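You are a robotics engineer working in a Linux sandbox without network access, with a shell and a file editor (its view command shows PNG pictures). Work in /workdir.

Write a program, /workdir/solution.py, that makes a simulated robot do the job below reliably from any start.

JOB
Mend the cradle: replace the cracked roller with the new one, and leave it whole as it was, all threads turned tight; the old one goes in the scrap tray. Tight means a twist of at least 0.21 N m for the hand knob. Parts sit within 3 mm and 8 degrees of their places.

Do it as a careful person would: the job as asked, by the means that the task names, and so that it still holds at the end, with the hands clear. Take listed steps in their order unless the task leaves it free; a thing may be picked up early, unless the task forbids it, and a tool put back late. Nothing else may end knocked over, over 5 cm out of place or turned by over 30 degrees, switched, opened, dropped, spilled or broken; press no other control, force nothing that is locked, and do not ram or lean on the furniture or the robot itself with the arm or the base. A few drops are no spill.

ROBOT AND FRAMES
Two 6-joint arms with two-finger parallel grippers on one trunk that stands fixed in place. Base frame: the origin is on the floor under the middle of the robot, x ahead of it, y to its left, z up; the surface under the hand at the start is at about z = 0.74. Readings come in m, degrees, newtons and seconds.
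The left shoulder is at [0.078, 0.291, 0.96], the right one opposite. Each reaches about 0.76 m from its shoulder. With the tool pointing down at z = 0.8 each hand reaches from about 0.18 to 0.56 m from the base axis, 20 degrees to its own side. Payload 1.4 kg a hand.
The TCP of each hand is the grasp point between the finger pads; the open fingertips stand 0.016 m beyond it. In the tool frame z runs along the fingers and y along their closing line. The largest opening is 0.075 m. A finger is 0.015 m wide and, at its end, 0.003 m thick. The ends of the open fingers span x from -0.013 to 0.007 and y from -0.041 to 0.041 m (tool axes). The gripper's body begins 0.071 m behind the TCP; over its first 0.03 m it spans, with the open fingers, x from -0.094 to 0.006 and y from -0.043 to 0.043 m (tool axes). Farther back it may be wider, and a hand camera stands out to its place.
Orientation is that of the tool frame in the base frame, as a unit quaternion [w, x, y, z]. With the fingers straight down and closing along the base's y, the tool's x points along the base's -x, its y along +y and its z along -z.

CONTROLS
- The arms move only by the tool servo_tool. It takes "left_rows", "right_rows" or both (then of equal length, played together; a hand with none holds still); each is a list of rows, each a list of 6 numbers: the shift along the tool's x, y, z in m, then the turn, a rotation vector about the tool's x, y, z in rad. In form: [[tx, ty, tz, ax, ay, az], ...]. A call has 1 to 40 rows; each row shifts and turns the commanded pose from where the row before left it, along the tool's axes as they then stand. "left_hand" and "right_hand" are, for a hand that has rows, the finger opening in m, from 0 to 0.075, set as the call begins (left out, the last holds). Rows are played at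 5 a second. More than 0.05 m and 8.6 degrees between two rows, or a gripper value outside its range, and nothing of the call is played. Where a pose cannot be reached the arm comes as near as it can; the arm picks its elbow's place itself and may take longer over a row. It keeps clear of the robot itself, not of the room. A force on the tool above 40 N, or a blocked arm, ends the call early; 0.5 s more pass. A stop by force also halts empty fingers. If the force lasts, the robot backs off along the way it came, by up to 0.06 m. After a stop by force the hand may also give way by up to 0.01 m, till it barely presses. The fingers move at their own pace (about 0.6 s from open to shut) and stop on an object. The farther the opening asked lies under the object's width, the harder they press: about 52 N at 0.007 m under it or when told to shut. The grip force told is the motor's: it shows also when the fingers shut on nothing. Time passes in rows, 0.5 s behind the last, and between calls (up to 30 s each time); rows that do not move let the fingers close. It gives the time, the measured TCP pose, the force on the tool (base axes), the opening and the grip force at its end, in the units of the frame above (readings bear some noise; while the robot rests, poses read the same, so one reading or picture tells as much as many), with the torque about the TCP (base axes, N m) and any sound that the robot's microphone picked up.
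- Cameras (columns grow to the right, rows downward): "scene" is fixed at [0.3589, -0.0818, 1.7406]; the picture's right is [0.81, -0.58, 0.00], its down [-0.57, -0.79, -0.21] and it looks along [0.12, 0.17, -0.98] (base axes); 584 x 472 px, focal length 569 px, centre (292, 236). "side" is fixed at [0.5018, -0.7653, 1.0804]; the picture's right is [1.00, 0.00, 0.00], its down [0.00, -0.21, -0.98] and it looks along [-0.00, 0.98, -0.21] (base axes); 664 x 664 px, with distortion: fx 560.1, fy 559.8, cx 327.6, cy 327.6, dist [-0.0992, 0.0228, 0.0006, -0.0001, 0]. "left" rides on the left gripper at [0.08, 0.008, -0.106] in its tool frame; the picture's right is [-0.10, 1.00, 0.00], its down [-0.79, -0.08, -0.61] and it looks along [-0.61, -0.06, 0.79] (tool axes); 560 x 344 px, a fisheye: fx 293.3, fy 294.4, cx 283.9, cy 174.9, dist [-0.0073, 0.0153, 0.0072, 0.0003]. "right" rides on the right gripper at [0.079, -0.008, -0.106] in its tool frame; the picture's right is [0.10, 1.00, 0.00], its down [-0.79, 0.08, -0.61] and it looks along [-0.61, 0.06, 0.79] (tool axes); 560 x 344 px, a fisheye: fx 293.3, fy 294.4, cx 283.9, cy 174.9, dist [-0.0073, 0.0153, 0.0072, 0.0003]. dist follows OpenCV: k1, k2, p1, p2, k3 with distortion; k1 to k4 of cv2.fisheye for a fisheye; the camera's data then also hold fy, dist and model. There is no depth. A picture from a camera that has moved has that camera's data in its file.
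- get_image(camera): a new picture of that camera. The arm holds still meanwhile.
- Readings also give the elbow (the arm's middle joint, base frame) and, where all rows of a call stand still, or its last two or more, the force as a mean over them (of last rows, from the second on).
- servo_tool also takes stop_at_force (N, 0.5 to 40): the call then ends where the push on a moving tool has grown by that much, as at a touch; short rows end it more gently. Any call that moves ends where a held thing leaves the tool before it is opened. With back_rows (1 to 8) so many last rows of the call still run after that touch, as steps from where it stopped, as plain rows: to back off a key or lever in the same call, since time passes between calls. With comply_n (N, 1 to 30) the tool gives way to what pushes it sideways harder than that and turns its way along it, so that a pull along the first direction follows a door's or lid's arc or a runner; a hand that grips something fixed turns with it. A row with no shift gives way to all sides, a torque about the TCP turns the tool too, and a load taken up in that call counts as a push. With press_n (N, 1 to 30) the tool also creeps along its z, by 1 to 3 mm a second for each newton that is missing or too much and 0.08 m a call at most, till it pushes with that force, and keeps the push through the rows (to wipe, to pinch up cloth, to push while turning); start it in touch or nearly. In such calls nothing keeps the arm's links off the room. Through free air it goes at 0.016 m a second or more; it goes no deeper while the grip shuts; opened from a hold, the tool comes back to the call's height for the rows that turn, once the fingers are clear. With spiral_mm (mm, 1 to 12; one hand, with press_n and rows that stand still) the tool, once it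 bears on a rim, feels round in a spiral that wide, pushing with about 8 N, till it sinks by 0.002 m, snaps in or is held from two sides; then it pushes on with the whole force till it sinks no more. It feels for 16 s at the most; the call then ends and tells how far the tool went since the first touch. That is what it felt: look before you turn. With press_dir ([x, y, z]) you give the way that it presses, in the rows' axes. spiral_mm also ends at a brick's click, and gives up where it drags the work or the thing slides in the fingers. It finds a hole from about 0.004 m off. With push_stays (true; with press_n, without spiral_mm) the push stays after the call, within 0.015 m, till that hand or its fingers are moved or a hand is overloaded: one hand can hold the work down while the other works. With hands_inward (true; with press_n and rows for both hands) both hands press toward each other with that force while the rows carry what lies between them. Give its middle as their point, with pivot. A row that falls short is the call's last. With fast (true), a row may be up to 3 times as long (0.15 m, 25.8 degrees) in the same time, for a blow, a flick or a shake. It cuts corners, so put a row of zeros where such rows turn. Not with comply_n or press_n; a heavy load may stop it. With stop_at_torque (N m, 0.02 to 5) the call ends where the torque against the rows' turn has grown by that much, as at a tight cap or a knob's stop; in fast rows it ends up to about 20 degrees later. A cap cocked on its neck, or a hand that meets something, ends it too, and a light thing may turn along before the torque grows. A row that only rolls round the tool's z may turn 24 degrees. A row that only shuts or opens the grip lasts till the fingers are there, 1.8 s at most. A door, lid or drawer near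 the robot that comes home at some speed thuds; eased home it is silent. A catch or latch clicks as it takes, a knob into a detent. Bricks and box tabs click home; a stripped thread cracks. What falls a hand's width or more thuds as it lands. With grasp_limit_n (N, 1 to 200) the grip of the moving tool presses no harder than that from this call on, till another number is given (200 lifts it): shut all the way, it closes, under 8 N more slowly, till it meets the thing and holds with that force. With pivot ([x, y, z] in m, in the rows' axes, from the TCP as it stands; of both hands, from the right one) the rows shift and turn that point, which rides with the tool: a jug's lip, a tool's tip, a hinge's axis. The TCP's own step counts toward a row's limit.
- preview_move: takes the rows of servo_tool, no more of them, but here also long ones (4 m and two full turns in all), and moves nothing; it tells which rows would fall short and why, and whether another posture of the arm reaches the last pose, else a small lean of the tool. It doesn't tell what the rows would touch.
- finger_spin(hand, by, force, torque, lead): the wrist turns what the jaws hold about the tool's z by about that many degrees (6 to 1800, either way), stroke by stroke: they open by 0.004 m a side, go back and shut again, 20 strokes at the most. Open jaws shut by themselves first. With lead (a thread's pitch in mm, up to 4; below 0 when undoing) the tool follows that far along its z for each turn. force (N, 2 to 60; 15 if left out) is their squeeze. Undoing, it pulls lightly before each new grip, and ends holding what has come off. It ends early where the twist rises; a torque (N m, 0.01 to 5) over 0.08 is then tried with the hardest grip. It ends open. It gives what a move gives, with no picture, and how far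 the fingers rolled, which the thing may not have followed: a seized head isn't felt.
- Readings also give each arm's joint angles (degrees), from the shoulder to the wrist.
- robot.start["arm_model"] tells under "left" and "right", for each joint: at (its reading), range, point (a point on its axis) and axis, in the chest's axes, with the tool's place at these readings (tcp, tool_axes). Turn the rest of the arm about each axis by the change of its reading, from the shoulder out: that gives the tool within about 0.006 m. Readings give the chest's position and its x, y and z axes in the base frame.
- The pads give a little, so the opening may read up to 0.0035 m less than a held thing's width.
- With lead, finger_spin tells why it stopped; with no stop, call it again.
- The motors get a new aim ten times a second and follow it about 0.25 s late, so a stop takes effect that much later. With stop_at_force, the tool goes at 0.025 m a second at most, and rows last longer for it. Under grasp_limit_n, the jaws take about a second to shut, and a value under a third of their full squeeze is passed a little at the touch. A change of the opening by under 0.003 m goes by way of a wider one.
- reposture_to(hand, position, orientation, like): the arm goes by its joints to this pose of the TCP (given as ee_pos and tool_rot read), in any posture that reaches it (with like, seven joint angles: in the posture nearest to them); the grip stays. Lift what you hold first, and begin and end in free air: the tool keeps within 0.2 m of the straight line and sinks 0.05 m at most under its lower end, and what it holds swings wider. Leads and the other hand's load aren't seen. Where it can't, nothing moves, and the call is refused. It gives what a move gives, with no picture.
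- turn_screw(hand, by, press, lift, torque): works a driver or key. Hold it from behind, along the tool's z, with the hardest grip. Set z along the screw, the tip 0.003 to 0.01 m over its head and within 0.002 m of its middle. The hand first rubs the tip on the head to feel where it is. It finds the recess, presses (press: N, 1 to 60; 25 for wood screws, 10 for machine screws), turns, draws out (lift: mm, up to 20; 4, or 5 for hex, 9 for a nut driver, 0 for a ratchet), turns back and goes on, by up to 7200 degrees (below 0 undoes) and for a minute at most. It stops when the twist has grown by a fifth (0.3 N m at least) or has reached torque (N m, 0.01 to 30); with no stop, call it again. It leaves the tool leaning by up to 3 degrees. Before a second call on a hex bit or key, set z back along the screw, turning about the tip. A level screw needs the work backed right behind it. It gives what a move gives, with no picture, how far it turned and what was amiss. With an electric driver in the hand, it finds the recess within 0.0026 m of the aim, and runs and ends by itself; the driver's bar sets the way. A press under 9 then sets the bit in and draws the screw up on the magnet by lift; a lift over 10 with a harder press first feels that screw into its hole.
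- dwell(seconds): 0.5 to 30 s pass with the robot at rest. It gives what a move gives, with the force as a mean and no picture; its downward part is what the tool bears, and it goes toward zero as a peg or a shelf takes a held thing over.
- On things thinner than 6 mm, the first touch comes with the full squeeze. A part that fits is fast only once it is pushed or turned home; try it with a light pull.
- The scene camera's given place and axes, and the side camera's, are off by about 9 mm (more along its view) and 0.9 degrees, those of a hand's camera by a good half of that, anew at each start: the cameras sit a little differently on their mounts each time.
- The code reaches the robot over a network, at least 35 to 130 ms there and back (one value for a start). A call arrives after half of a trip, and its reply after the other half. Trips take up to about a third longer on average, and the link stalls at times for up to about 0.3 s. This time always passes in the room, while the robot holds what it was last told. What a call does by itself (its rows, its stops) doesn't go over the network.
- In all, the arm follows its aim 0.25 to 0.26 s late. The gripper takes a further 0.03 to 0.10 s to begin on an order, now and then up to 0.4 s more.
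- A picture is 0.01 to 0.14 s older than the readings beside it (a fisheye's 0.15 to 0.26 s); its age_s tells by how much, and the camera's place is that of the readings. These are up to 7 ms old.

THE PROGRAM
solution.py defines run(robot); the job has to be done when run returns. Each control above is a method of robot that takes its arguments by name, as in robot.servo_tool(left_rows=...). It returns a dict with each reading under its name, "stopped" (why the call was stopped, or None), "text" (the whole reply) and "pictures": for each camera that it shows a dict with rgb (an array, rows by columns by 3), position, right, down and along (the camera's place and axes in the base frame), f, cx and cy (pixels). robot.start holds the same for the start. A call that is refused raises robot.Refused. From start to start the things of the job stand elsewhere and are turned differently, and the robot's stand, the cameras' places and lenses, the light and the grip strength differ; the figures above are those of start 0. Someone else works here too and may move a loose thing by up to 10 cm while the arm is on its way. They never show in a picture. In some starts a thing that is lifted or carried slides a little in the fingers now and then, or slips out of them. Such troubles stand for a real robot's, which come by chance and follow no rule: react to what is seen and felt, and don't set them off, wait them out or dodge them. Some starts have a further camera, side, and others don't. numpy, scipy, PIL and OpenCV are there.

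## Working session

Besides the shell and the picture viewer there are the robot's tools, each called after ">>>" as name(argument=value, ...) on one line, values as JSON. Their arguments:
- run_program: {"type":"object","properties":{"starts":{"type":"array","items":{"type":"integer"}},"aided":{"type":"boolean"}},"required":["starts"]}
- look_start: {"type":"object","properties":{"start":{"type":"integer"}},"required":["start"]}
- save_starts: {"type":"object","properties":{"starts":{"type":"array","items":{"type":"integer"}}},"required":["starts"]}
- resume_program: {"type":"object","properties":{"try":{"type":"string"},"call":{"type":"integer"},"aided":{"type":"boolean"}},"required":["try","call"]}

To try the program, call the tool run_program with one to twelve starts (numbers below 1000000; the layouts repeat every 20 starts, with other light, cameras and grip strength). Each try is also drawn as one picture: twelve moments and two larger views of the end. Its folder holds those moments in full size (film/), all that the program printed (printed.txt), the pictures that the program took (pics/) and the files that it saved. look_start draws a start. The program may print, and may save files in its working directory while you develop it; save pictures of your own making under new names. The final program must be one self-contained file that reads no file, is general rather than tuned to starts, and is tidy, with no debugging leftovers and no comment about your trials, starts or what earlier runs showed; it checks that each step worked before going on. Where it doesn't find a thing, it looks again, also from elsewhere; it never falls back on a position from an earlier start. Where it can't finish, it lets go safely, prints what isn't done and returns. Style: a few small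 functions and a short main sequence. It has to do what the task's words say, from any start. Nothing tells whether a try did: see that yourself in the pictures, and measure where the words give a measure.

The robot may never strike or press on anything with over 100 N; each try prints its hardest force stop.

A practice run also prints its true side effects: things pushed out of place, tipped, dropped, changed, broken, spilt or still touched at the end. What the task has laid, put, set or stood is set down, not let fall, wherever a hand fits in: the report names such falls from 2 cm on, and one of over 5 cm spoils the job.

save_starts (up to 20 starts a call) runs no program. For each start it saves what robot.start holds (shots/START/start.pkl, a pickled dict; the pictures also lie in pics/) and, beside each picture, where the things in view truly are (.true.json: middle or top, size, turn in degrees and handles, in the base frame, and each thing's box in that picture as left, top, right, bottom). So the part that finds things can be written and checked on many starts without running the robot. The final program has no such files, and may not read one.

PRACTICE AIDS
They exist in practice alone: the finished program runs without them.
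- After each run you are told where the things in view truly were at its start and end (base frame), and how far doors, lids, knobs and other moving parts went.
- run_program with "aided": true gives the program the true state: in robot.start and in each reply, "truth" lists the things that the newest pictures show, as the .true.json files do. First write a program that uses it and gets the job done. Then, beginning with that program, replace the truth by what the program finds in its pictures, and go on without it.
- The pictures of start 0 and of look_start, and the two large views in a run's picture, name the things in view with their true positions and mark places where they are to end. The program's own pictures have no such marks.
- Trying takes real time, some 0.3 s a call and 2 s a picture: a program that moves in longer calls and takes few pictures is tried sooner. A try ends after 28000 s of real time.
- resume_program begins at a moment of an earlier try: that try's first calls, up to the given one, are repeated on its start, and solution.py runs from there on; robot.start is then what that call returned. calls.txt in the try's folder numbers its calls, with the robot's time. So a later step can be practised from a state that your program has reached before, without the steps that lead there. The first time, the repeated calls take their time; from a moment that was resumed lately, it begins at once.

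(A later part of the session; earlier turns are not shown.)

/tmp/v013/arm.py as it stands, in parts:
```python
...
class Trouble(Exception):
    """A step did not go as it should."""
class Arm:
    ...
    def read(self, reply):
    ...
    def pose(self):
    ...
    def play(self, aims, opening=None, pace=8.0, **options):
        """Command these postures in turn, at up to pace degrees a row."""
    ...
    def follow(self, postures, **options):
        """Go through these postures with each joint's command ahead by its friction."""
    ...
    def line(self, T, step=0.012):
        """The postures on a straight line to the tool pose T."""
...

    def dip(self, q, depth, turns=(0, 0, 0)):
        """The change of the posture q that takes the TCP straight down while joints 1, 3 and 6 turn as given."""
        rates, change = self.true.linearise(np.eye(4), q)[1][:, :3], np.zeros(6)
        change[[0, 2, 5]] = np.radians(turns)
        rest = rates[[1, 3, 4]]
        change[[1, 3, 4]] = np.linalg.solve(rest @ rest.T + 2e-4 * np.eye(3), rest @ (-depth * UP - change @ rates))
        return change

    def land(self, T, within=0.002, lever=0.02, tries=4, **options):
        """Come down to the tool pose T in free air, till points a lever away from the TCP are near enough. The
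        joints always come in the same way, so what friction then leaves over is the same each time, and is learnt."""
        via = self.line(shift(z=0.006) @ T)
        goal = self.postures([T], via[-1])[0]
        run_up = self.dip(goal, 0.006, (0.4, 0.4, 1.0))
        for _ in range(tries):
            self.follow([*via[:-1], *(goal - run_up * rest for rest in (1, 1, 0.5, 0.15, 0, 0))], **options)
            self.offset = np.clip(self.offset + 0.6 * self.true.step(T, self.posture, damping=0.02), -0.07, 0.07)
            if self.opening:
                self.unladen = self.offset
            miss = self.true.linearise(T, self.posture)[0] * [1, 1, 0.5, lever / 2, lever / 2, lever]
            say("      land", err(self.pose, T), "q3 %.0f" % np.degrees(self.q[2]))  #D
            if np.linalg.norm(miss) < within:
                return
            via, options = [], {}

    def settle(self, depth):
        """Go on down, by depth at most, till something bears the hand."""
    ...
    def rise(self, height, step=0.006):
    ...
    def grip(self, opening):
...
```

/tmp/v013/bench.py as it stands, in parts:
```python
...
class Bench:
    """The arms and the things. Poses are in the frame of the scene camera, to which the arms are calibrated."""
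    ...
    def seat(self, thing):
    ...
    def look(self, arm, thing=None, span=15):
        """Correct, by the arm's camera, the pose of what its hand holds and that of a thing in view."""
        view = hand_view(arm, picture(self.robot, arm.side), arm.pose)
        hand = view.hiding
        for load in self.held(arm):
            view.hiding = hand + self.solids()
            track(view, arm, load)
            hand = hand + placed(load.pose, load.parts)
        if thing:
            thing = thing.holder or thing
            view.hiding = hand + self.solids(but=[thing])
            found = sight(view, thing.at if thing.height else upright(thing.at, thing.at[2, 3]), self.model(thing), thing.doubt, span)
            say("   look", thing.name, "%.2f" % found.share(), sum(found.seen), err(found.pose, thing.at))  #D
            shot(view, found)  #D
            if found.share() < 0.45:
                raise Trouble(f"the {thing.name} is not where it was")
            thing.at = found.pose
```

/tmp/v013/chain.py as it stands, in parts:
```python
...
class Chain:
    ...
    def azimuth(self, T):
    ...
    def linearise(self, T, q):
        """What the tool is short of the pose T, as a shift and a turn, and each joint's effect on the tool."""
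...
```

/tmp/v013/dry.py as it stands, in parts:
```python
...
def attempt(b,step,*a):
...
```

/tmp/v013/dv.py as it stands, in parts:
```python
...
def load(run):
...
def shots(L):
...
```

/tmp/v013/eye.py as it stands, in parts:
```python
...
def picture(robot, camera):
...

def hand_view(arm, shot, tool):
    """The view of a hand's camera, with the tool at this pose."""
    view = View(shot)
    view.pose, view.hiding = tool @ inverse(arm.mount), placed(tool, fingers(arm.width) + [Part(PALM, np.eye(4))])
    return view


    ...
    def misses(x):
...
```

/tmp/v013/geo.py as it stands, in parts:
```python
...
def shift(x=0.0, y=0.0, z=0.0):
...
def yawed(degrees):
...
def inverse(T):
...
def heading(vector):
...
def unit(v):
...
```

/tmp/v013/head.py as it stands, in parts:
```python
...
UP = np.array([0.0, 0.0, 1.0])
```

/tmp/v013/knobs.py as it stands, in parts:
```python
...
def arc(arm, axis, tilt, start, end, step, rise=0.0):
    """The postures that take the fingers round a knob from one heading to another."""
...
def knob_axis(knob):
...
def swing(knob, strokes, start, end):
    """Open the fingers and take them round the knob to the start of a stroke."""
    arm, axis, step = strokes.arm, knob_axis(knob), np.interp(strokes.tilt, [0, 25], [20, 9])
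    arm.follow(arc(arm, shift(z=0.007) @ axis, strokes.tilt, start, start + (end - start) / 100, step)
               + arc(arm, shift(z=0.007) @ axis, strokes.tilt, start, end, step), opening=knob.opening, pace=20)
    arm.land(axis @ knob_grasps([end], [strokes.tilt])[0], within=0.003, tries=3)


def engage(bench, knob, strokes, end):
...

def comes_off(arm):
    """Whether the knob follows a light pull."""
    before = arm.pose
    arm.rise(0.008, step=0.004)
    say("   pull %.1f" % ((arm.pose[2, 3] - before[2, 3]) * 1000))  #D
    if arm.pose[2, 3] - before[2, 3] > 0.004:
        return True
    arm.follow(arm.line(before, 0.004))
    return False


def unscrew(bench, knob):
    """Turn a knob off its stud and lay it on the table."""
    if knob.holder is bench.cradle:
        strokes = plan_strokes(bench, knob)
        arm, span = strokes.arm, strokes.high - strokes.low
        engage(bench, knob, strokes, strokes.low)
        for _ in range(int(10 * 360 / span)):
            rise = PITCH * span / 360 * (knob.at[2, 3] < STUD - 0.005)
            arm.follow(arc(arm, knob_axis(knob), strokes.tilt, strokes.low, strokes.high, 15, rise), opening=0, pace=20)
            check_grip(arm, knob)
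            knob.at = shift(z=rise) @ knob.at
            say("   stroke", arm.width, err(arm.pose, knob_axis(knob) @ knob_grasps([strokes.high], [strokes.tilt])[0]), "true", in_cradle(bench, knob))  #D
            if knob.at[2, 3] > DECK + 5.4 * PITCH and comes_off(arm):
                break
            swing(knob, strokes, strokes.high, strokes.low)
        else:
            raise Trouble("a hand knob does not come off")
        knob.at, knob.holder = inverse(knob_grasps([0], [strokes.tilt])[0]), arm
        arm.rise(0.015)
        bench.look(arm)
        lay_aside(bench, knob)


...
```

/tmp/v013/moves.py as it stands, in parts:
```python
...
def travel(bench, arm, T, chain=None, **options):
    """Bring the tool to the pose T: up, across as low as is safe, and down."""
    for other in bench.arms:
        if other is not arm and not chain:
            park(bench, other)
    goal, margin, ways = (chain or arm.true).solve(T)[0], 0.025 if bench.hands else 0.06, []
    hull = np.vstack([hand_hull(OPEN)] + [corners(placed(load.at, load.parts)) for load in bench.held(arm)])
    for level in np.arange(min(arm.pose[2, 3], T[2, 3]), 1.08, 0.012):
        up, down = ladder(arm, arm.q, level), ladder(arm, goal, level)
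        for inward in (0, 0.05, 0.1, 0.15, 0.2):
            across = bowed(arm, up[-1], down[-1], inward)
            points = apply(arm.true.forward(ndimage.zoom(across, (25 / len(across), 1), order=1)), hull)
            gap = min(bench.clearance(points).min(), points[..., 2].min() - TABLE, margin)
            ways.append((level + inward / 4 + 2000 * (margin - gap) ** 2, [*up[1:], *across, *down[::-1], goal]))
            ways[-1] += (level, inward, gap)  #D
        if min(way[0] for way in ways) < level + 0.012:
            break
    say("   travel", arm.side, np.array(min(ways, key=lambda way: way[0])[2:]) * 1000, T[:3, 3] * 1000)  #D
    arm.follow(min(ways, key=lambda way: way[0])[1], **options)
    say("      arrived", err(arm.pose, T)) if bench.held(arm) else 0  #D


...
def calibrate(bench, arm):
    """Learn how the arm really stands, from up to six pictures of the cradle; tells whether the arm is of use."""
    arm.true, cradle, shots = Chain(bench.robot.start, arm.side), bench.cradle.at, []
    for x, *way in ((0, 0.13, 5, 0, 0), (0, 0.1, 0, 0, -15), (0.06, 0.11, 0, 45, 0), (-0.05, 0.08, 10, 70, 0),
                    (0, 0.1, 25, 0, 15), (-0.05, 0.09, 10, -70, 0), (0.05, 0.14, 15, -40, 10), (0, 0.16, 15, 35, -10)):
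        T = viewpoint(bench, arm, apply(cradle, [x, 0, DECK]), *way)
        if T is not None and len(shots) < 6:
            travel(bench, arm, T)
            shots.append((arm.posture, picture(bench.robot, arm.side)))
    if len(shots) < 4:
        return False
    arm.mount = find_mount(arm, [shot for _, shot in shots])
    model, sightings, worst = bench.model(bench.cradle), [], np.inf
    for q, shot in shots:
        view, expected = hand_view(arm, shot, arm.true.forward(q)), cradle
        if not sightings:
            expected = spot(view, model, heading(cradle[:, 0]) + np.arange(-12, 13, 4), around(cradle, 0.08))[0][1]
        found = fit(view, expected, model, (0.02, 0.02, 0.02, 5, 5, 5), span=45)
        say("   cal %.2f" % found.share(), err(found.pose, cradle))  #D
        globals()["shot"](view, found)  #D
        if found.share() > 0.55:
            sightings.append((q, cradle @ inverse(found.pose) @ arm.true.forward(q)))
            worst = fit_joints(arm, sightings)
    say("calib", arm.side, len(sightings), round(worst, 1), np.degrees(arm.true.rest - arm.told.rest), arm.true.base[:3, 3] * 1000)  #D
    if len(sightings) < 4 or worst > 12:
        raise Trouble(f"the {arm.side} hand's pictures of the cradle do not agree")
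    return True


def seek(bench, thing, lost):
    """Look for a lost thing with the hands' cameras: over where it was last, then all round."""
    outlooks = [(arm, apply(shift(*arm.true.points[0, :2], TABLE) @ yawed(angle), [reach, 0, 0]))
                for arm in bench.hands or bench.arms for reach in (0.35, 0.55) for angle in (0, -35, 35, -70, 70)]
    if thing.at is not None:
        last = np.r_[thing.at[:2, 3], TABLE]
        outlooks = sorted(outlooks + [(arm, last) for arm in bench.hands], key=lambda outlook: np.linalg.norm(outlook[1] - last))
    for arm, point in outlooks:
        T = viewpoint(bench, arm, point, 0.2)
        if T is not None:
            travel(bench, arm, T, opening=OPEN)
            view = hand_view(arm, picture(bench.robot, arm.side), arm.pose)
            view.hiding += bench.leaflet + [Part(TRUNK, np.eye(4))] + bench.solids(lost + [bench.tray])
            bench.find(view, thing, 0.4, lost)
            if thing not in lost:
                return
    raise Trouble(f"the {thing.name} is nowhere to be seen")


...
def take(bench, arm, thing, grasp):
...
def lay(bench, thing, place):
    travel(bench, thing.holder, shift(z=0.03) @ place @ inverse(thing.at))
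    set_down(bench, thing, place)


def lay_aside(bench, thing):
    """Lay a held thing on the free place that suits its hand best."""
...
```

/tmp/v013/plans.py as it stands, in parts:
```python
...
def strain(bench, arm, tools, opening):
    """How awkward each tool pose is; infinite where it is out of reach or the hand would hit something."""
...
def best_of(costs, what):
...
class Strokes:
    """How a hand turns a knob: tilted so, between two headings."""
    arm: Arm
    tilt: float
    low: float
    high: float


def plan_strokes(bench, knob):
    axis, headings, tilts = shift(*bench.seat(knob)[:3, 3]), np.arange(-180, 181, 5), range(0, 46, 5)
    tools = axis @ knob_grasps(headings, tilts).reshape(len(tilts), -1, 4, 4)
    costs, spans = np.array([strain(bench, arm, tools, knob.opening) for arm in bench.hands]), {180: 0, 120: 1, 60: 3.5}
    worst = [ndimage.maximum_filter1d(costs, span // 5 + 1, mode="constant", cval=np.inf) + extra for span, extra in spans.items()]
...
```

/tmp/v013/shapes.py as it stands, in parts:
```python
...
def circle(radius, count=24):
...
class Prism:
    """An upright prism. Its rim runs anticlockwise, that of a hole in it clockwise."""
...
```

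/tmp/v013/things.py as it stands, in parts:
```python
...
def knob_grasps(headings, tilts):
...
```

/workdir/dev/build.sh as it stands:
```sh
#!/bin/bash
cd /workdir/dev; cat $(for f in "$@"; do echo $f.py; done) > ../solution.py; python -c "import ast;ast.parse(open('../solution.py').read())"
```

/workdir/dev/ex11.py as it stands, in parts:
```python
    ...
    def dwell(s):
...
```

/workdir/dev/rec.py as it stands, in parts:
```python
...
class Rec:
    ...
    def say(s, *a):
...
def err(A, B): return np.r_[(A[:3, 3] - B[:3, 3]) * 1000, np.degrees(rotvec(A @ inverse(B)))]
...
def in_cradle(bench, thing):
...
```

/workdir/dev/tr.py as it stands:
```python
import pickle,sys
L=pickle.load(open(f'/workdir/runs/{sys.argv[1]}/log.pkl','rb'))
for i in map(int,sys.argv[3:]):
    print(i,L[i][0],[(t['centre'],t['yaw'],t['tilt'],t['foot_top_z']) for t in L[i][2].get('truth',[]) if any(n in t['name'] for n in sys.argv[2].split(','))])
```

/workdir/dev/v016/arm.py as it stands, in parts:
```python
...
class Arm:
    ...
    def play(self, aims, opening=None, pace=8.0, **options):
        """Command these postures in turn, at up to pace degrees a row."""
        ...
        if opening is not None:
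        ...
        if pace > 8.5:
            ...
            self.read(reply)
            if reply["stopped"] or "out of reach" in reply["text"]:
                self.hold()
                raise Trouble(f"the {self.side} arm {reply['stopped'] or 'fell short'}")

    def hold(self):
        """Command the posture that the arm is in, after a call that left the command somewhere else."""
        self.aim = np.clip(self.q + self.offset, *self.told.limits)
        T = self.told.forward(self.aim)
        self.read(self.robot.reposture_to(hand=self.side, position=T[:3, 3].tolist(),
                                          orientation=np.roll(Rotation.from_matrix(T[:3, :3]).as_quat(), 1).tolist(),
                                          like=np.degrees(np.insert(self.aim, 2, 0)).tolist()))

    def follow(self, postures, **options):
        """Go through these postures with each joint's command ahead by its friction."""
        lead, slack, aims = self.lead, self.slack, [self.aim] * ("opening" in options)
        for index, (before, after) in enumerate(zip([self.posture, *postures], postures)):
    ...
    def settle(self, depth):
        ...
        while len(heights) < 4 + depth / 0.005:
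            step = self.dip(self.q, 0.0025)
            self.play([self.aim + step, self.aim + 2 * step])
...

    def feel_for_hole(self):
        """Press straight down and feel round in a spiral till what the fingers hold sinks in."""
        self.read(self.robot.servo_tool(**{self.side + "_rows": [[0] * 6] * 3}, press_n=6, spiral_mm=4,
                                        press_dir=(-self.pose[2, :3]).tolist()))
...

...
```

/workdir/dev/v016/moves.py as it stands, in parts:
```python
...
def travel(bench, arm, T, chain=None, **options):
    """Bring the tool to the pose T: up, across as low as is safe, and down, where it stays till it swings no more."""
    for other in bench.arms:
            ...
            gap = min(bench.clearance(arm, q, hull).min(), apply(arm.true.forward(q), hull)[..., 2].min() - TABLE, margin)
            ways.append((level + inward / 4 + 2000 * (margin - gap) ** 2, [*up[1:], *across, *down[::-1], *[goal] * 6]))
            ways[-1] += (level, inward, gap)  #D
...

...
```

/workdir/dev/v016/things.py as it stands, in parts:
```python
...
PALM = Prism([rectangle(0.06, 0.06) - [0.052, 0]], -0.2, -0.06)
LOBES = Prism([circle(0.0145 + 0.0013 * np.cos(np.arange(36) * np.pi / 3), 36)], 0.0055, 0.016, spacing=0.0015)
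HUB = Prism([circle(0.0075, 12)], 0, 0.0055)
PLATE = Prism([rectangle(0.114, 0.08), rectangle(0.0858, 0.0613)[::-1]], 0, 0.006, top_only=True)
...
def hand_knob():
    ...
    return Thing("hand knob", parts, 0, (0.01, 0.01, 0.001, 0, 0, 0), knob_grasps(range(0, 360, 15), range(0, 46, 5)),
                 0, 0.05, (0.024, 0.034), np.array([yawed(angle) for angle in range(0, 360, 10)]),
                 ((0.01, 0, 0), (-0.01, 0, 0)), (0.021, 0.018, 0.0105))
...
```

```bash
cd /workdir/dev; python ovs.py 1.6 2 016/9:386 016/12:39; grep -E "^\[(28|386) " ../runs/016_start9/notes.txt | cut -c1-160; head -30 ../runs/016_start12/notes.txt | grep -v -E "travel| cal " | cut -c1-160;  awk -F'[][ ]' '($2>=28 && $2<=56)' ../runs/016_start12/notes.txt | grep -v -E "land|find" | cut -c1-170
```

```text
[28 82s]    cal 0.92 [ 6.71 27.59  4.16  1.35 -0.57 -2.46]
[28 82s]    cal 0.88 [-1.6  -0.07  1.78 -0.13  0.22 -0.  ]
[28 82s]    cal 0.90 [-1.93 -0.5  -0.44  0.17  0.61  0.17]
[28 82s]    cal 0.95 [-0.77 -0.55 -1.28  0.08  0.29  0.23]
[28 82s]    cal 0.92 [ 0.01  0.5  -1.27 -0.46 -0.24 -0.02]
[28 82s]    cal 0.86 [ 0.75 -0.52  0.29 -0.29 -0.44 -0.27]
[28 82s] calib right 6 2.1 [-0.11 -0.57  0.45 -0.99  0.03  2.36] [ -0.48 -22.45  -0.12]
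[28 82s]    plan put the keeper frame aside 5.2
[28 82s] STEP lay_new_roller_ready
[28 82s]    direct 4.6
[28 82s] STEP unscrew
[28 82s]    plan turn the hand knob 7.4
[28 82s]    strokes right 40 5.0 65.0
[28 82s]    travel right [862.95   0.    25.  ] [557.54 -28.23 862.95]
[386 808s]    find cradle 0.03 0.86 0.96 496 | truth-me [ 5. 19.] yaw -1 foot 0.740 tilt 0
[386 808s]    find scrap tray 0.03 0.59 0.99 198 
[386 808s]    find new roller 0.03 0.81 0.99 100 | truth-me [ 1. 22.] yaw 1 foot 0.734 tilt 14
[386 808s]    find hand knob 0.03 0.81 0.92 72 | truth-me [ 2. 23.] yaw -29 foot 0.740 tilt 0
[386 808s]    find hand knob 0.03 0.43 0.96 72 | truth-me [ 5. 22.] yaw -14 foot 0.740 tilt 0
[386 808s] TROUBLE no hand can put the keeper frame aside
[386 808s] STEP lift_frame_off
[0 0s] STEP get_ready
[3 11s]    find cradle 0.03 0.81 0.97 561 | truth-me [-5.  3.] yaw -0 foot 0.740 tilt 0
[3 11s]    find scrap tray 0.03 0.65 0.92 184 | truth-me [-3.  2.] yaw 1 foot 0.740 tilt 0
[3 11s]    find new roller 0.03 0.76 0.98 100 | truth-me [-10.   5.] yaw -1 foot 0.739 tilt 3
[15 43s] calib left 6 3.9 [ 0.4  -1.44  2.43 -4.9   0.1   4.73] [13.73 -3.84 -4.08]
[28 82s]    cal 0.93 [-1.06 -2.38 -0.17 -1.66 -0.18 -0.56]
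[28 82s]    cal 0.80 [-0.8   0.16  0.53  0.02  0.   -0.04]
[28 82s]    cal 0.86 [-2.16 -0.17 -0.5   0.03  0.57  0.13]
[28 82s]    cal 0.94 [ 0.42 -0.19 -0.78  0.33  0.19  0.1 ]
[28 82s]    cal 0.91 [-0.71  0.54 -1.08 -0.32 -0.35  0.11]
[28 82s]    cal 0.88 [ 0.97  0.63  0.37 -0.02 -0.64 -0.16]
[28 82s] calib right 6 2.3 [ 0.28 -0.17  0.22  0.85  1.56  0.3 ] [ 0.19 -7.39 -0.41]
[28 82s]    plan put the keeper frame aside 2.2
[28 82s] STEP lay_new_roller_ready
[28 82s]    direct 7.3
[28 82s]    plan reach the new roller 5.8
[28 82s] take new roller right [-6.43 18.36  4.67] tool z [ 0.91 -0.   -0.42] | truth-me [-10.   5.] yaw -1 foot 0.739 tilt 3
[28 82s]    travel right [877.11   0.    24.85] [ 721.65 -206.76  793.11]
[30 94s]    look new roller 0.91 90 [-5.73  0.89  3.94 -1.7  -2.08 -0.45]
[32 97s]    look new roller 0.92 51 [ 0.5   0.9   0.89 -0.14 -0.19 -0.33]
[34 101s]    width 0.0332 | truth-me [-2.  5.] yaw -1 foot 0.735 tilt 11
[35 104s]    risen [-10.34  -1.91 -29.14  -0.6    4.09  -0.18]
[39 111s]    hand new roller 0.95 40 [ 2.35  0.1   2.01 -0.07  0.44  0.02]
[39 111s]    lifted | truth-me [-5.  3.] yaw -1 foot 0.768 tilt 11
[39 111s] TROUBLE no hand can bring the new roller nearer
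[39 111s] STEP lay_new_roller_ready
[40 115s]    plan put the new roller aside 2.3
[40 115s]    travel right [816.54   0.    25.  ] [ 664.33 -129.16  804.54]
[41 120s]       arrived [-0.04  4.15 -4.13  0.02 -0.34  0.74]
[46 126s]       sink [ 5.17  6.33  1.44 -0.36]
[49 130s]    laid new roller dz 3.5 | truth-me [-8.  8.] yaw -0 foot 0.735 tilt 79
[49 130s]    travel right [838.82   0.    25.  ] [  98.3  -516.76 1020.  ]
[51 138s]    direct 3.4
[51 138s] STEP unscrew
[51 138s]    plan turn the hand knob 4.8
[51 138s]    strokes left 35 -60.0 0.0
[51 138s]    travel left [902.63 150.    22.59] [564.58  40.59 866.63]
[53 148s]    look cradle 0.92 245 [ 0.3  -0.62 -1.19 -0.19  0.07  0.01]
[55 151s]    look cradle 0.86 261 [-0.07 -0.5  -0.73  0.05 -0.14 -0.01]
```

View /workdir/v/a.png

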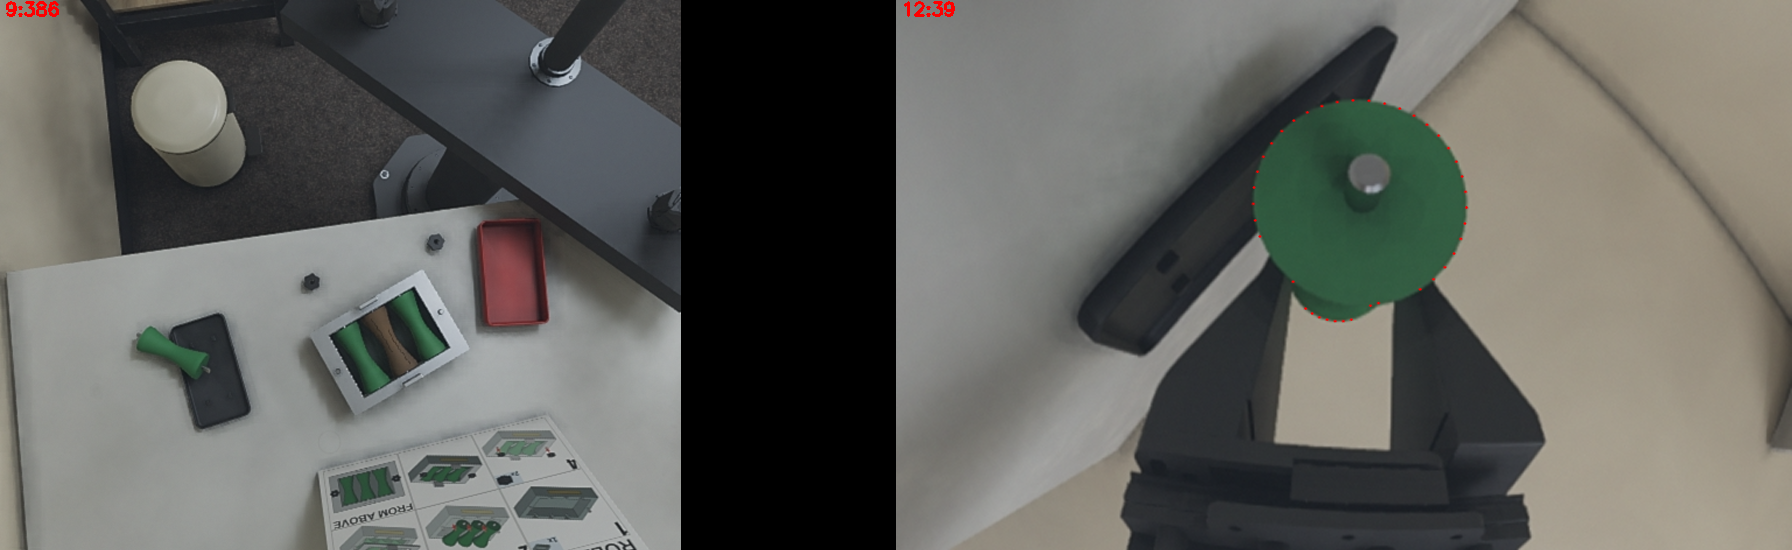

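```bash
cd /workdir/runs; for s in 17 7 1 14; do awk '/STEP scrap_old/{f=1} /STEP put_back/{f=0} f' 016_start$s/notes.txt | grep -v -E "find" | tail -9 | tr -s ' ' | cut -c1-150; n=$(grep "laid cracked" 016_start$s/notes.txt | tail -1 | sed 's/\[\([0-9]*\) .*/\1/'); python ../dev/tr.py 016_start$s "cracked,scrap tray" $((n-4)) $((n-1)) $((n+2)) $((n+12)); done
```

```text
[280 619s] plan put the cracked roller there 1.0
[280 619s] travel left [964.47 0. 25. ] [253.54 215.15 832.81]
[281 628s] arrived [ 8.44 -3.25 -2.09 -0.97 -1.38 0.55]
[282 628s] hand cracked roller 0.66 47 [-0.06 0.03 0.59 0.05 -0.59 -0.12]
[282 628s] look scrap tray 1.00 72 [-0.78 2.53 -3.44 -0.12 0.12 -0.8 ]
[283 632s] land [10.74 -3.97 1.83 -1.18 -2.04 0.48] q3 126
[284 634s] land [ 3.69 -1.64 2.42 -0.34 -0.74 0.12] q3 126
[286 636s] sink [2.14 0.69]
[289 639s] laid cracked roller dz 11.3 | truth-me [11. 1.] yaw -3 foot 0.733 tilt 34
285 servo_tool [([0.243, 0.21, 0.773], -78.0, 37, [0.733, 0.813]), ([0.222, 0.205, 0.757], -74.0, 0, [0.74, 0.775])]
288 servo_tool [([0.243, 0.209, 0.773], -77.0, 34, [0.733, 0.812]), ([0.222, 0.205, 0.757], -74.0, 0, [0.74, 0.775])]
291 servo_tool [([0.243, 0.209, 0.773], -77.0, 34, [0.733, 0.812]), ([0.222, 0.205, 0.757], -74.0, 0, [0.74, 0.775])]
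301 servo_tool [([0.243, 0.209, 0.773], -77.0, 34, [0.733, 0.812]), ([0.222, 0.205, 0.757], -74.0, 0, [0.74, 0.775])]
[219 456s] plan put the cracked roller there 0.7
[219 456s] travel right [868.54 0. 25. ] [440.08 67.91 832.02]
[220 462s] arrived [ -8.16 3.46 -10.97 -1.28 0.98 1.13]
[221 462s] hand cracked roller 0.69 58 [-0. 0.01 0.83 0.02 -0.74 0.02]
[221 462s] look scrap tray 1.00 88 [ 4.35 13.67 4.16 0.22 0.17 0.31]
[222 466s] land [-2.5 -5.03 -8.79 -1.22 1.06 0.25] q3 49
[223 468s] land [ 1.04 -1.41 -3.32 -0.25 0.2 -0.23] q3 49
[227 472s] sink [2.28 2.55 1.19 0.27]
[230 476s] laid cracked roller dz 2.4 | truth-me [27. 14.] yaw -0 foot 0.737 tilt 20
226 servo_tool [([0.47, 0.077, 0.768], -108.0, 26, [0.736, 0.801]), ([0.46, 0.079, 0.757], -108.0, 0, [0.74, 0.775])]
229 servo_tool [([0.472, 0.084, 0.768], -108.0, 11, [0.739, 0.796]), ([0.46, 0.08, 0.757], -108.0, 0, [0.74, 0.775])]
232 get_image [([0.478, 0.102, 0.768], -108.0, 35, [0.735, 0.801])]
242 servo_tool [([0.478, 0.102, 0.768], -108.0, 35, [0.735, 0.801])]
[263 588s] lifted | truth-me [19. 13.] yaw -1 foot 0.780 tilt 16
[263 588s] plan put the cracked roller there 0.3
[263 588s] travel left [865.21 0. 25. ] [265.46 280.58 832.48]
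[264 595s] arrived [-1.44 -0.06 -0.81 0.89 0.09 0.41]
[265 595s] hand cracked roller 0.51 71 [ 0.3 0.09 0.22 -0.06 -0.99 0.04]
[265 595s] look scrap tray 1.00 83 [-0.38 3.37 -3.13 -0.01 0.09 0.21]
[266 599s] land [ 1.13 -0.39 3.44 0.48 -0.72 0.13] q3 137
[271 604s] sink [5.62 5.26 2.99 0.76 0.47]
[274 608s] laid cracked roller dz 0.4 | truth-me [22. 10.] yaw -1 foot 0.739 tilt 11
270 servo_tool [([0.277, 0.294, 0.768], 96.0, 15, [0.738, 0.797]), ([0.264, 0.291, 0.757], -84.0, 0, [0.74, 0.775])]
273 servo_tool [([0.277, 0.292, 0.768], 96.0, 11, [0.739, 0.796]), ([0.264, 0.291, 0.757], -84.0, 0, [0.74, 0.775])]
276 servo_tool [([0.277, 0.292, 0.768], 96.0, 11, [0.739, 0.796]), ([0.264, 0.291, 0.757], -84.0, 0, [0.74, 0.775])]
286 servo_tool [([0.277, 0.292, 0.768], 96.0, 11, [0.739, 0.796]), ([0.264, 0.291, 0.757], -84.0, 0, [0.74, 0.775])]
[222 500s] lifted | truth-me [-18. -24.] yaw 0 foot 0.786 tilt 15
[222 500s] plan put the cracked roller there 0.0
[222 500s] travel right [870.37 0. 25. ] [354.37 -2.33 832.31]
[223 506s] arrived [-6.28 2.03 -1.45 -0.36 -0.03 0.62]
[224 506s] hand cracked roller 0.65 51 [-0.24 0. 0.45 -0.01 -0.52 -0.11]
[224 506s] look scrap tray 1.00 96 [-0.9 2.98 1.83 0.05 -0.14 -0.1 ]
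[225 510s] land [-0.36 2.18 -2.7 0.1 -0.5 -0. ] q3 94
[228 513s] sink [6.11 0.68 1.07]
[231 516s] laid cracked roller dz 1.4 | truth-me [-17. -26.] yaw 0 foot 0.739 tilt 11
227 servo_tool [([0.336, -0.025, 0.768], -73.0, 13, [0.739, 0.797]), ([0.331, -0.029, 0.757], -73.0, 0, [0.74, 0.775])]
230 servo_tool [([0.335, -0.024, 0.768], -73.0, 11, [0.739, 0.796]), ([0.331, -0.029, 0.757], -73.0, 0, [0.74, 0.775])]
233 get_image [([0.335, -0.024, 0.768], -73.0, 11, [0.739, 0.796])]
243 get_image [([0.335, -0.024, 0.768], -73.0, 11, [0.739, 0.796]), ([0.331, -0.029, 0.757], -73.0, 0, [0.74, 0.775])]
```

```bash
cd /workdir/runs; for d in 01[2-6]_*; do [ -f $d/notes.txt ] || continue; awk -v d=$d '/take |STEP/{l=$0} /take /{n++} /STOP.*left the tool/{print d, substr($0,1,14), "takes so far", n, "|", substr(l,1,45)}' $d/notes.txt; done; for d in 01[2-6]_*; do grep -h "take " $d/notes.txt 2>/dev/null; done | awk '{print $4,$5}' | sort | uniq -c; cd ../dev; python - <<'E'
import pickle
L=pickle.load(open('/workdir/runs/016_start11/log.pkl','rb'))
for i,(n,k,r) in enumerate(L):
    if r.get('stopped'): print(i,r['stopped'],'|',[l for l in r['text'].split('\n') if 'sound' in l.lower() or 'thud' in l])
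E
```

```text
016_start0 [38 111s] STOP takes so far 1 | [28 85s] take new roller right [ 5.32 18.36  
016_start11 [384 789s] STO takes so far 2 | [371 754s] take cracked roller right [-0.    
016_start3 [52 140s] STOP takes so far 1 | [41 112s] take new roller right [-5.32 31.36 
016_start8 [598 1255s] ST takes so far 6 | [524 1094s] take hand knob left [-5.41  0.   
016_start8 [668 1417s] ST takes so far 6 | [648 1371s] STEP screw_on
      1 None ["right
     26 cracked roller
     23 hand knob
     38 keeper frame
     26 new roller
384 stopped in row 9 (right hand): the held thing left the tool; the commanded pose is now the measured one | []
```

```bash
cd /workdir/dev; python - <<'E'
import re
def sub(f,a,b,n=1):
    s=open(f).read(); assert s.count(a)>=1,(f,a); open(f,'w').write(s.replace(a,b) if n==0 else s.replace(a,b,n))
# arm
sub('arm.py','''            if reply["stopped"] or "out of reach" in reply["text"]:
                self.hold()
                raise Trouble(f"the {self.side} arm {reply['stopped'] or 'fell short'}")
''','''            if reply["stopped"] or "out of reach" in reply["text"]:
                self.hold()
                say("   short", np.degrees(aims[-1] - self.q))  #D
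                if reply["stopped"] or abs(aims[-1] - self.q).max() > np.radians(8):
                    raise Trouble(f"the {self.side} arm {reply['stopped'] or 'fell short'}")
                return

    def still(self):
        """Wait till the arm swings no more."""
        for _ in range(10):
            before = self.reading
            self.read(self.robot.dwell(seconds=0.5))
            if np.linalg.norm(self.reading - before) < 0.002:
                return
''')
sub('arm.py','''    def dip(self, q, depth, turns=(0, 0, 0)):
        """The change of the posture q that takes the TCP straight down while joints 1, 3 and 6 turn as given."""''','''    def nudge(self, q, way, turns=(0, 0, 0)):
        """The change of the posture q that shifts the TCP a little way while joints 1, 3 and 6 turn as given."""''')
sub('arm.py','rest @ (-depth * UP - change @ rates))','rest @ (way - change @ rates))')
sub('arm.py','''        run_up = self.dip(goal, 0.006, (0.4, 0.4, 1.0))
        for _ in range(tries):
''','''        run_up, offsets, misses = self.nudge(goal, -0.006 * UP, (0.4, 0.4, 1.0)), (self.offset, self.unladen), []
        while len(misses) < 3 or misses[-1] < max(0.008, 0.7 * misses[-3]) or misses[-2] < 0.008:
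''')
sub('arm.py','''            miss = self.true.linearise(T, self.posture)[0] * [1, 1, 0.5, lever / 2, lever / 2, lever]
''','''            misses.append(np.linalg.norm(self.true.linearise(T, self.posture)[0] * [1, 1, 0.5, lever / 2, lever / 2, lever]))
''')
sub('arm.py','''            if np.linalg.norm(miss) < within:
                return
            via, options = [], {}
''','''            if misses[-1] < (within if len(misses) < tries else 0.008):
                return
            via = []
        self.offset, self.unladen = offsets
        raise Trouble(f"the {self.side} hand does not get to where it should")
''')
sub('arm.py','def land(self, T, within=0.002, lever=0.02, tries=4, **options):','def land(self, T, within=0.002, lever=0.02, tries=4):')
sub('arm.py','(1, 1, 0.5, 0.15, 0, 0))], **options)','(1, 1, 0.5, 0.15, 0, 0))])')
sub('arm.py','step = self.dip(self.q, 0.0025)','step = self.nudge(self.q, -0.0025 * UP)')
sub('arm.py','''    def feel_for_hole(self):''','''    def sweep(self, length):
        """Slide what the fingers hold away from the shoulder, over what bears it, till it sinks in."""
        start, out = self.pose[:3, 3], yawed(self.true.azimuth(self.pose))[:3, 0]
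        for _ in range(12):
            gone = self.pose[:3, 3] - start
            if gone @ out > length or gone[2] < -0.0025:
                break
            self.play([self.aim + self.nudge(self.q, 0.0015 * out - 0.0005 * UP)])
        say("      sweep", _, "%.1f of %.1f dz %.1f" % (gone @ out * 1000, length * 1000, gone[2] * 1000))  #D

    def feel_for_hole(self, width=4):''')
sub('arm.py','spiral_mm=4','spiral_mm=width')
# eye, bench, moves
sub('eye.py','''def hand_view(''','''def hand_picture(arm):
    arm.still()
    return picture(arm.robot, arm.side)


def hand_view(''')
sub('bench.py','view = hand_view(arm, picture(self.robot, arm.side), arm.pose)','view = hand_view(arm, hand_picture(arm), arm.pose)')
sub('moves.py','''            shots.append((arm.posture, picture(bench.robot, arm.side)))''','''            shots.append((hand_picture(arm), arm.posture))''')
sub('moves.py','[shot for _, shot in shots]','[shot for shot, _ in shots]')
sub('moves.py','for q, shot in shots:','for shot, q in shots:')
sub('moves.py','hand_view(arm, picture(bench.robot, arm.side), arm.pose)','hand_view(arm, hand_picture(arm), arm.pose)')
sub('moves.py','*[goal] * 6]','*[goal] * 3]')
sub('moves.py','up, across as low as is safe, and down, where it stays till it swings no more.','up, across as low as is safe, and down.')
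sub('moves.py','''    travel(bench, thing.holder, shift(z=0.03) @ place @ inverse(thing.at))
''','''    travel(bench, thing.holder, shift(z=0.03) @ place @ inverse(thing.at))
    thing.holder.still()
''')
sub('things.py','circle(0.0145 + 0.0013 * np.cos(np.arange(36) * np.pi / 3), 36)], 0.0055, 0.016,','circle(0.0144 + 0.0014 * np.cos(np.arange(36) * np.pi / 3), 36)], 0.0053, 0.0158,')
sub('things.py','HUB = Prism([circle(0.0075, 12)], 0, 0.0055)','HUB = Prism([circle(0.0078, 24)], 0, 0.0053)')
sub('things.py','0, 0.05, (0.024, 0.034)','0, 0.058, (0.024, 0.034)')
# knobs
sub('knobs.py','''    arm, axis, step = strokes.arm, knob_axis(knob), np.interp(strokes.tilt, [0, 25], [20, 9])
    arm.grip(knob.opening)
    arm.follow(arc(arm, shift(z=0.007) @ axis, strokes.tilt, start, start + (end - start) / 100, step)
               + arc(arm, shift(z=0.007) @ axis, strokes.tilt, start, end, step), pace=20)
    arm.land(axis @ knob_grasps([end], [strokes.tilt])[0], within=0.003, tries=3)
''','''    arm, over = strokes.arm, shift(z=0.012) @ knob_axis(knob)
    arm.grip(knob.opening)
    arm.follow(arc(arm, over, strokes.tilt, start, start + (end - start) / 100, strokes.step)
               + arc(arm, over, strokes.tilt, start, end, strokes.step), pace=20)
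    arm.land(knob_axis(knob) @ knob_grasps([end], [strokes.tilt])[0], within=0.003, tries=3)
''')
sub('plans.py','''    high: float
''','''    high: float

    @property
    def step(self):
        """Degrees a row: the more the hand is tilted, the farther the arm has to swing."""
        return np.interp(self.tilt, [0, 25, 45], [17, 8, 6])
''')
sub('knobs.py','strokes.low, strokes.high, 15, rise)','strokes.low, strokes.high, strokes.step, rise)')
sub('knobs.py','''def comes_off(arm):
    """Whether the knob follows a light pull."""
    before = arm.pose
    arm.rise(0.008, step=0.004)
    say("   pull %.1f" % ((arm.pose[2, 3] - before[2, 3]) * 1000))  #D
    if arm.pose[2, 3] - before[2, 3] > 0.004:
        return True
    arm.follow(arm.line(before, 0.004))
    return False
''','''def comes_off(arm, grasp):
    """Whether the knob that is held with this tool pose follows a light pull, and goes on following."""
    grasp = shift(z=max(grasp[2, 3] - arm.pose[2, 3], 0)) @ arm.pose
    for height in (0.008, 0.023):
        arm.follow(arm.line(shift(z=height) @ grasp, 0.004))
        say("   pull %.1f" % ((arm.pose[2, 3] - grasp[2, 3]) * 1000))  #D
        if arm.pose[2, 3] < grasp[2, 3] + height / 2:
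            arm.follow(arm.line(grasp, 0.004))
            return False
    return True
''')
sub('knobs.py','comes_off(arm):\n                break','comes_off(arm, knob_axis(knob) @ knob_grasps([0], [strokes.tilt])[0]):\n                break')
sub('knobs.py','''        arm.rise(0.015)
''','')
E
cat > ex13.py <<'E'

def job(robot):
    bench = Bench(robot)
    attempt(bench, get_ready)
    knob = max(bench.knobs, key=lambda k: plan_strokes(bench, k).tilt)
    attempt(bench, unscrew, knob)
    strokes = plan_strokes(bench, knob); arm = strokes.arm
    for block in range(5):
        grasps = knob_grasps(range(0, 360, 15), [strokes.tilt])
        take(bench, arm, knob, grasps[best_of(strain(bench, arm, knob.pose @ grasps, knob.opening), "reach the hand knob")])
        towards = np.clip(arm.true.azimuth(bench.seat(knob)), strokes.low, strokes.high)
        turn = yawed(towards + 90 - heading((bench.seat(knob) @ inverse(knob.at))[:, 1]))
        out = yawed(arm.true.azimuth(bench.seat(knob)))[:3, :3]
        over = lambda h, short=0: shift(*out[:, 0] * -short + h * UP) @ bench.seat(knob) @ turn @ inverse(knob.at)
        def state():
            miss = knob.pose[:3, 3] - bench.seat(knob)[:3, 3]; ray = unit(knob.pose[:3, 3] - (arm.pose @ inverse(arm.mount))[:3, 3])
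            perp = np.linalg.norm(np.cross(miss - 0.007 * UP, ray))
            t = in_cradle(bench, knob); p = np.array([float(x) for x in t[1:t.index("]")].split()])
            true = out.T @ bench.cradle.at[:3, :3] @ p
            return miss, ray, perp, "est %s perp %.1f true %s %s" % ((out.T @ miss * 1000).round(1), perp * 1000, true.round(1), t[t.index("tilt"):])
        def check(tag):
            bench.look(arm, bench.cradle); miss, ray, perp, text = state()
            ok = perp < 0.002 and abs(miss[2] - 0.007) < 0.004
            say("   R", tag, "IN" if ok else "out", text)
            if not ok and abs(miss[2] - 0.013) < 0.0045:
                knob.at = inverse(arm.pose) @ shift(*ray * np.clip((0.013 - miss[2]) / ray[2], -0.007, 0.007)) @ knob.pose
            return ok
        travel(bench, arm, over(0.041)); bench.look(arm, bench.cradle, span=30)
        arm.land(over(0.029), within=0.003, lever=0.01)
        for k in range(4):
            v = (k + block) % 4; short = (0.002, 0.004, 0, 0)[v]
            for height, within in ((0.021, 0.002), (0.018, 0.001)):
                bench.look(arm, bench.cradle); arm.land(over(height, short), within, 0.01, tries=6)
            say("   R", k, v, "tilt", strokes.tilt, "off-az %.0f" % (towards - arm.true.azimuth(bench.seat(knob))), "above", state()[3])
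            arm.settle(0.023)
            if not check(f"{k} {v} settle"):
                if v < 2: arm.sweep(0.004 - out[:, 0] @ state()[0]); arm.settle(0.006)
                else: arm.feel_for_hole((4, 7)[v - 2])
                check(f"{k} {v} second")
            arm.rise(0.026 - state()[0][2], 0.004)
        arm.rise(0.01); bench.look(arm); lay_aside(bench, knob)
E
./build.sh head geo chain arm shapes fitting things top eye bench plans moves knobs ex13 rec; sed -n '/def land/,/def settle/p' arm.py
```

```text
    def land(self, T, within=0.002, lever=0.02, tries=4):
        """Come down to the tool pose T in free air, till points a lever away from the TCP are near enough. The
        joints always come in the same way, so what friction then leaves over is the same each time, and is learnt."""
        via = self.line(shift(z=0.006) @ T)
        goal = self.postures([T], via[-1])[0]
        run_up, offsets, misses = self.nudge(goal, -0.006 * UP, (0.4, 0.4, 1.0)), (self.offset, self.unladen), []
        while len(misses) < 3 or misses[-1] < max(0.008, 0.7 * misses[-3]) or misses[-2] < 0.008:
            self.follow([*via[:-1], *(goal - run_up * rest for rest in (1, 1, 0.5, 0.15, 0, 0))])
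            self.offset = np.clip(self.offset + 0.6 * self.true.step(T, self.posture, damping=0.02), -0.07, 0.07)
            if self.opening:
                self.unladen = self.offset
            misses.append(np.linalg.norm(self.true.linearise(T, self.posture)[0] * [1, 1, 0.5, lever / 2, lever / 2, lever]))
            say("      land", err(self.pose, T), "q3 %.0f" % np.degrees(self.q[2]))  #D
            if misses[-1] < (within if len(misses) < tries else 0.008):
                return
            via = []
        self.offset, self.unladen = offsets
        raise Trouble(f"the {self.side} hand does not get to where it should")

    def settle(self, depth):
```

```bash
cd /workdir/dev; cat > ed.py <<'E'
def sub(f,a,b,n=1):
    s=open(f).read(); assert s.count(a)>=1,(f,a); open(f,'w').write(s.replace(a,b) if n==0 else s.replace(a,b,n))
def cut(f,a,b,new):
    s=open(f).read(); i=s.index(a); j=s.index(b,i+1) if b else len(s); open(f,'w').write(s[:i]+new+s[j:])
E
python - <<'E'
from ed import *
cut('arm.py','        run_up, offsets, misses','    def settle','''        run_up, offsets, miss = self.nudge(goal, -0.006 * UP, (0.4, 0.4, 1.0)), (self.offset, self.unladen), np.inf
        for count in range(1, tries + 4):
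            self.follow([*via[:-1], *(goal - run_up * rest for rest in (1, 1, 0.5, 0.15, 0, 0))])
            self.offset = np.clip(self.offset + 0.6 * self.true.step(T, self.posture, damping=0.02), -0.07, 0.07)
            if self.opening:
                self.unladen = self.offset
            via, before = [], miss
            miss = np.linalg.norm(self.true.linearise(T, self.posture)[0] * [1, 1, 0.5, lever / 2, lever / 2, lever])
            say("      land", err(self.pose, T), "q3 %.0f" % np.degrees(self.q[2]))  #D
            if miss < (within if count < tries else 0.007):
                return
            if before > 0.007 and miss > max(0.007, 0.8 * before):
                break
        self.offset, self.unladen = offsets
        raise Trouble(f"something is in the way of the {self.side} hand")

''')
E
./build.sh head geo chain arm shapes fitting things top eye bench plans moves knobs ex13 rec
```

```text
(no output)
```

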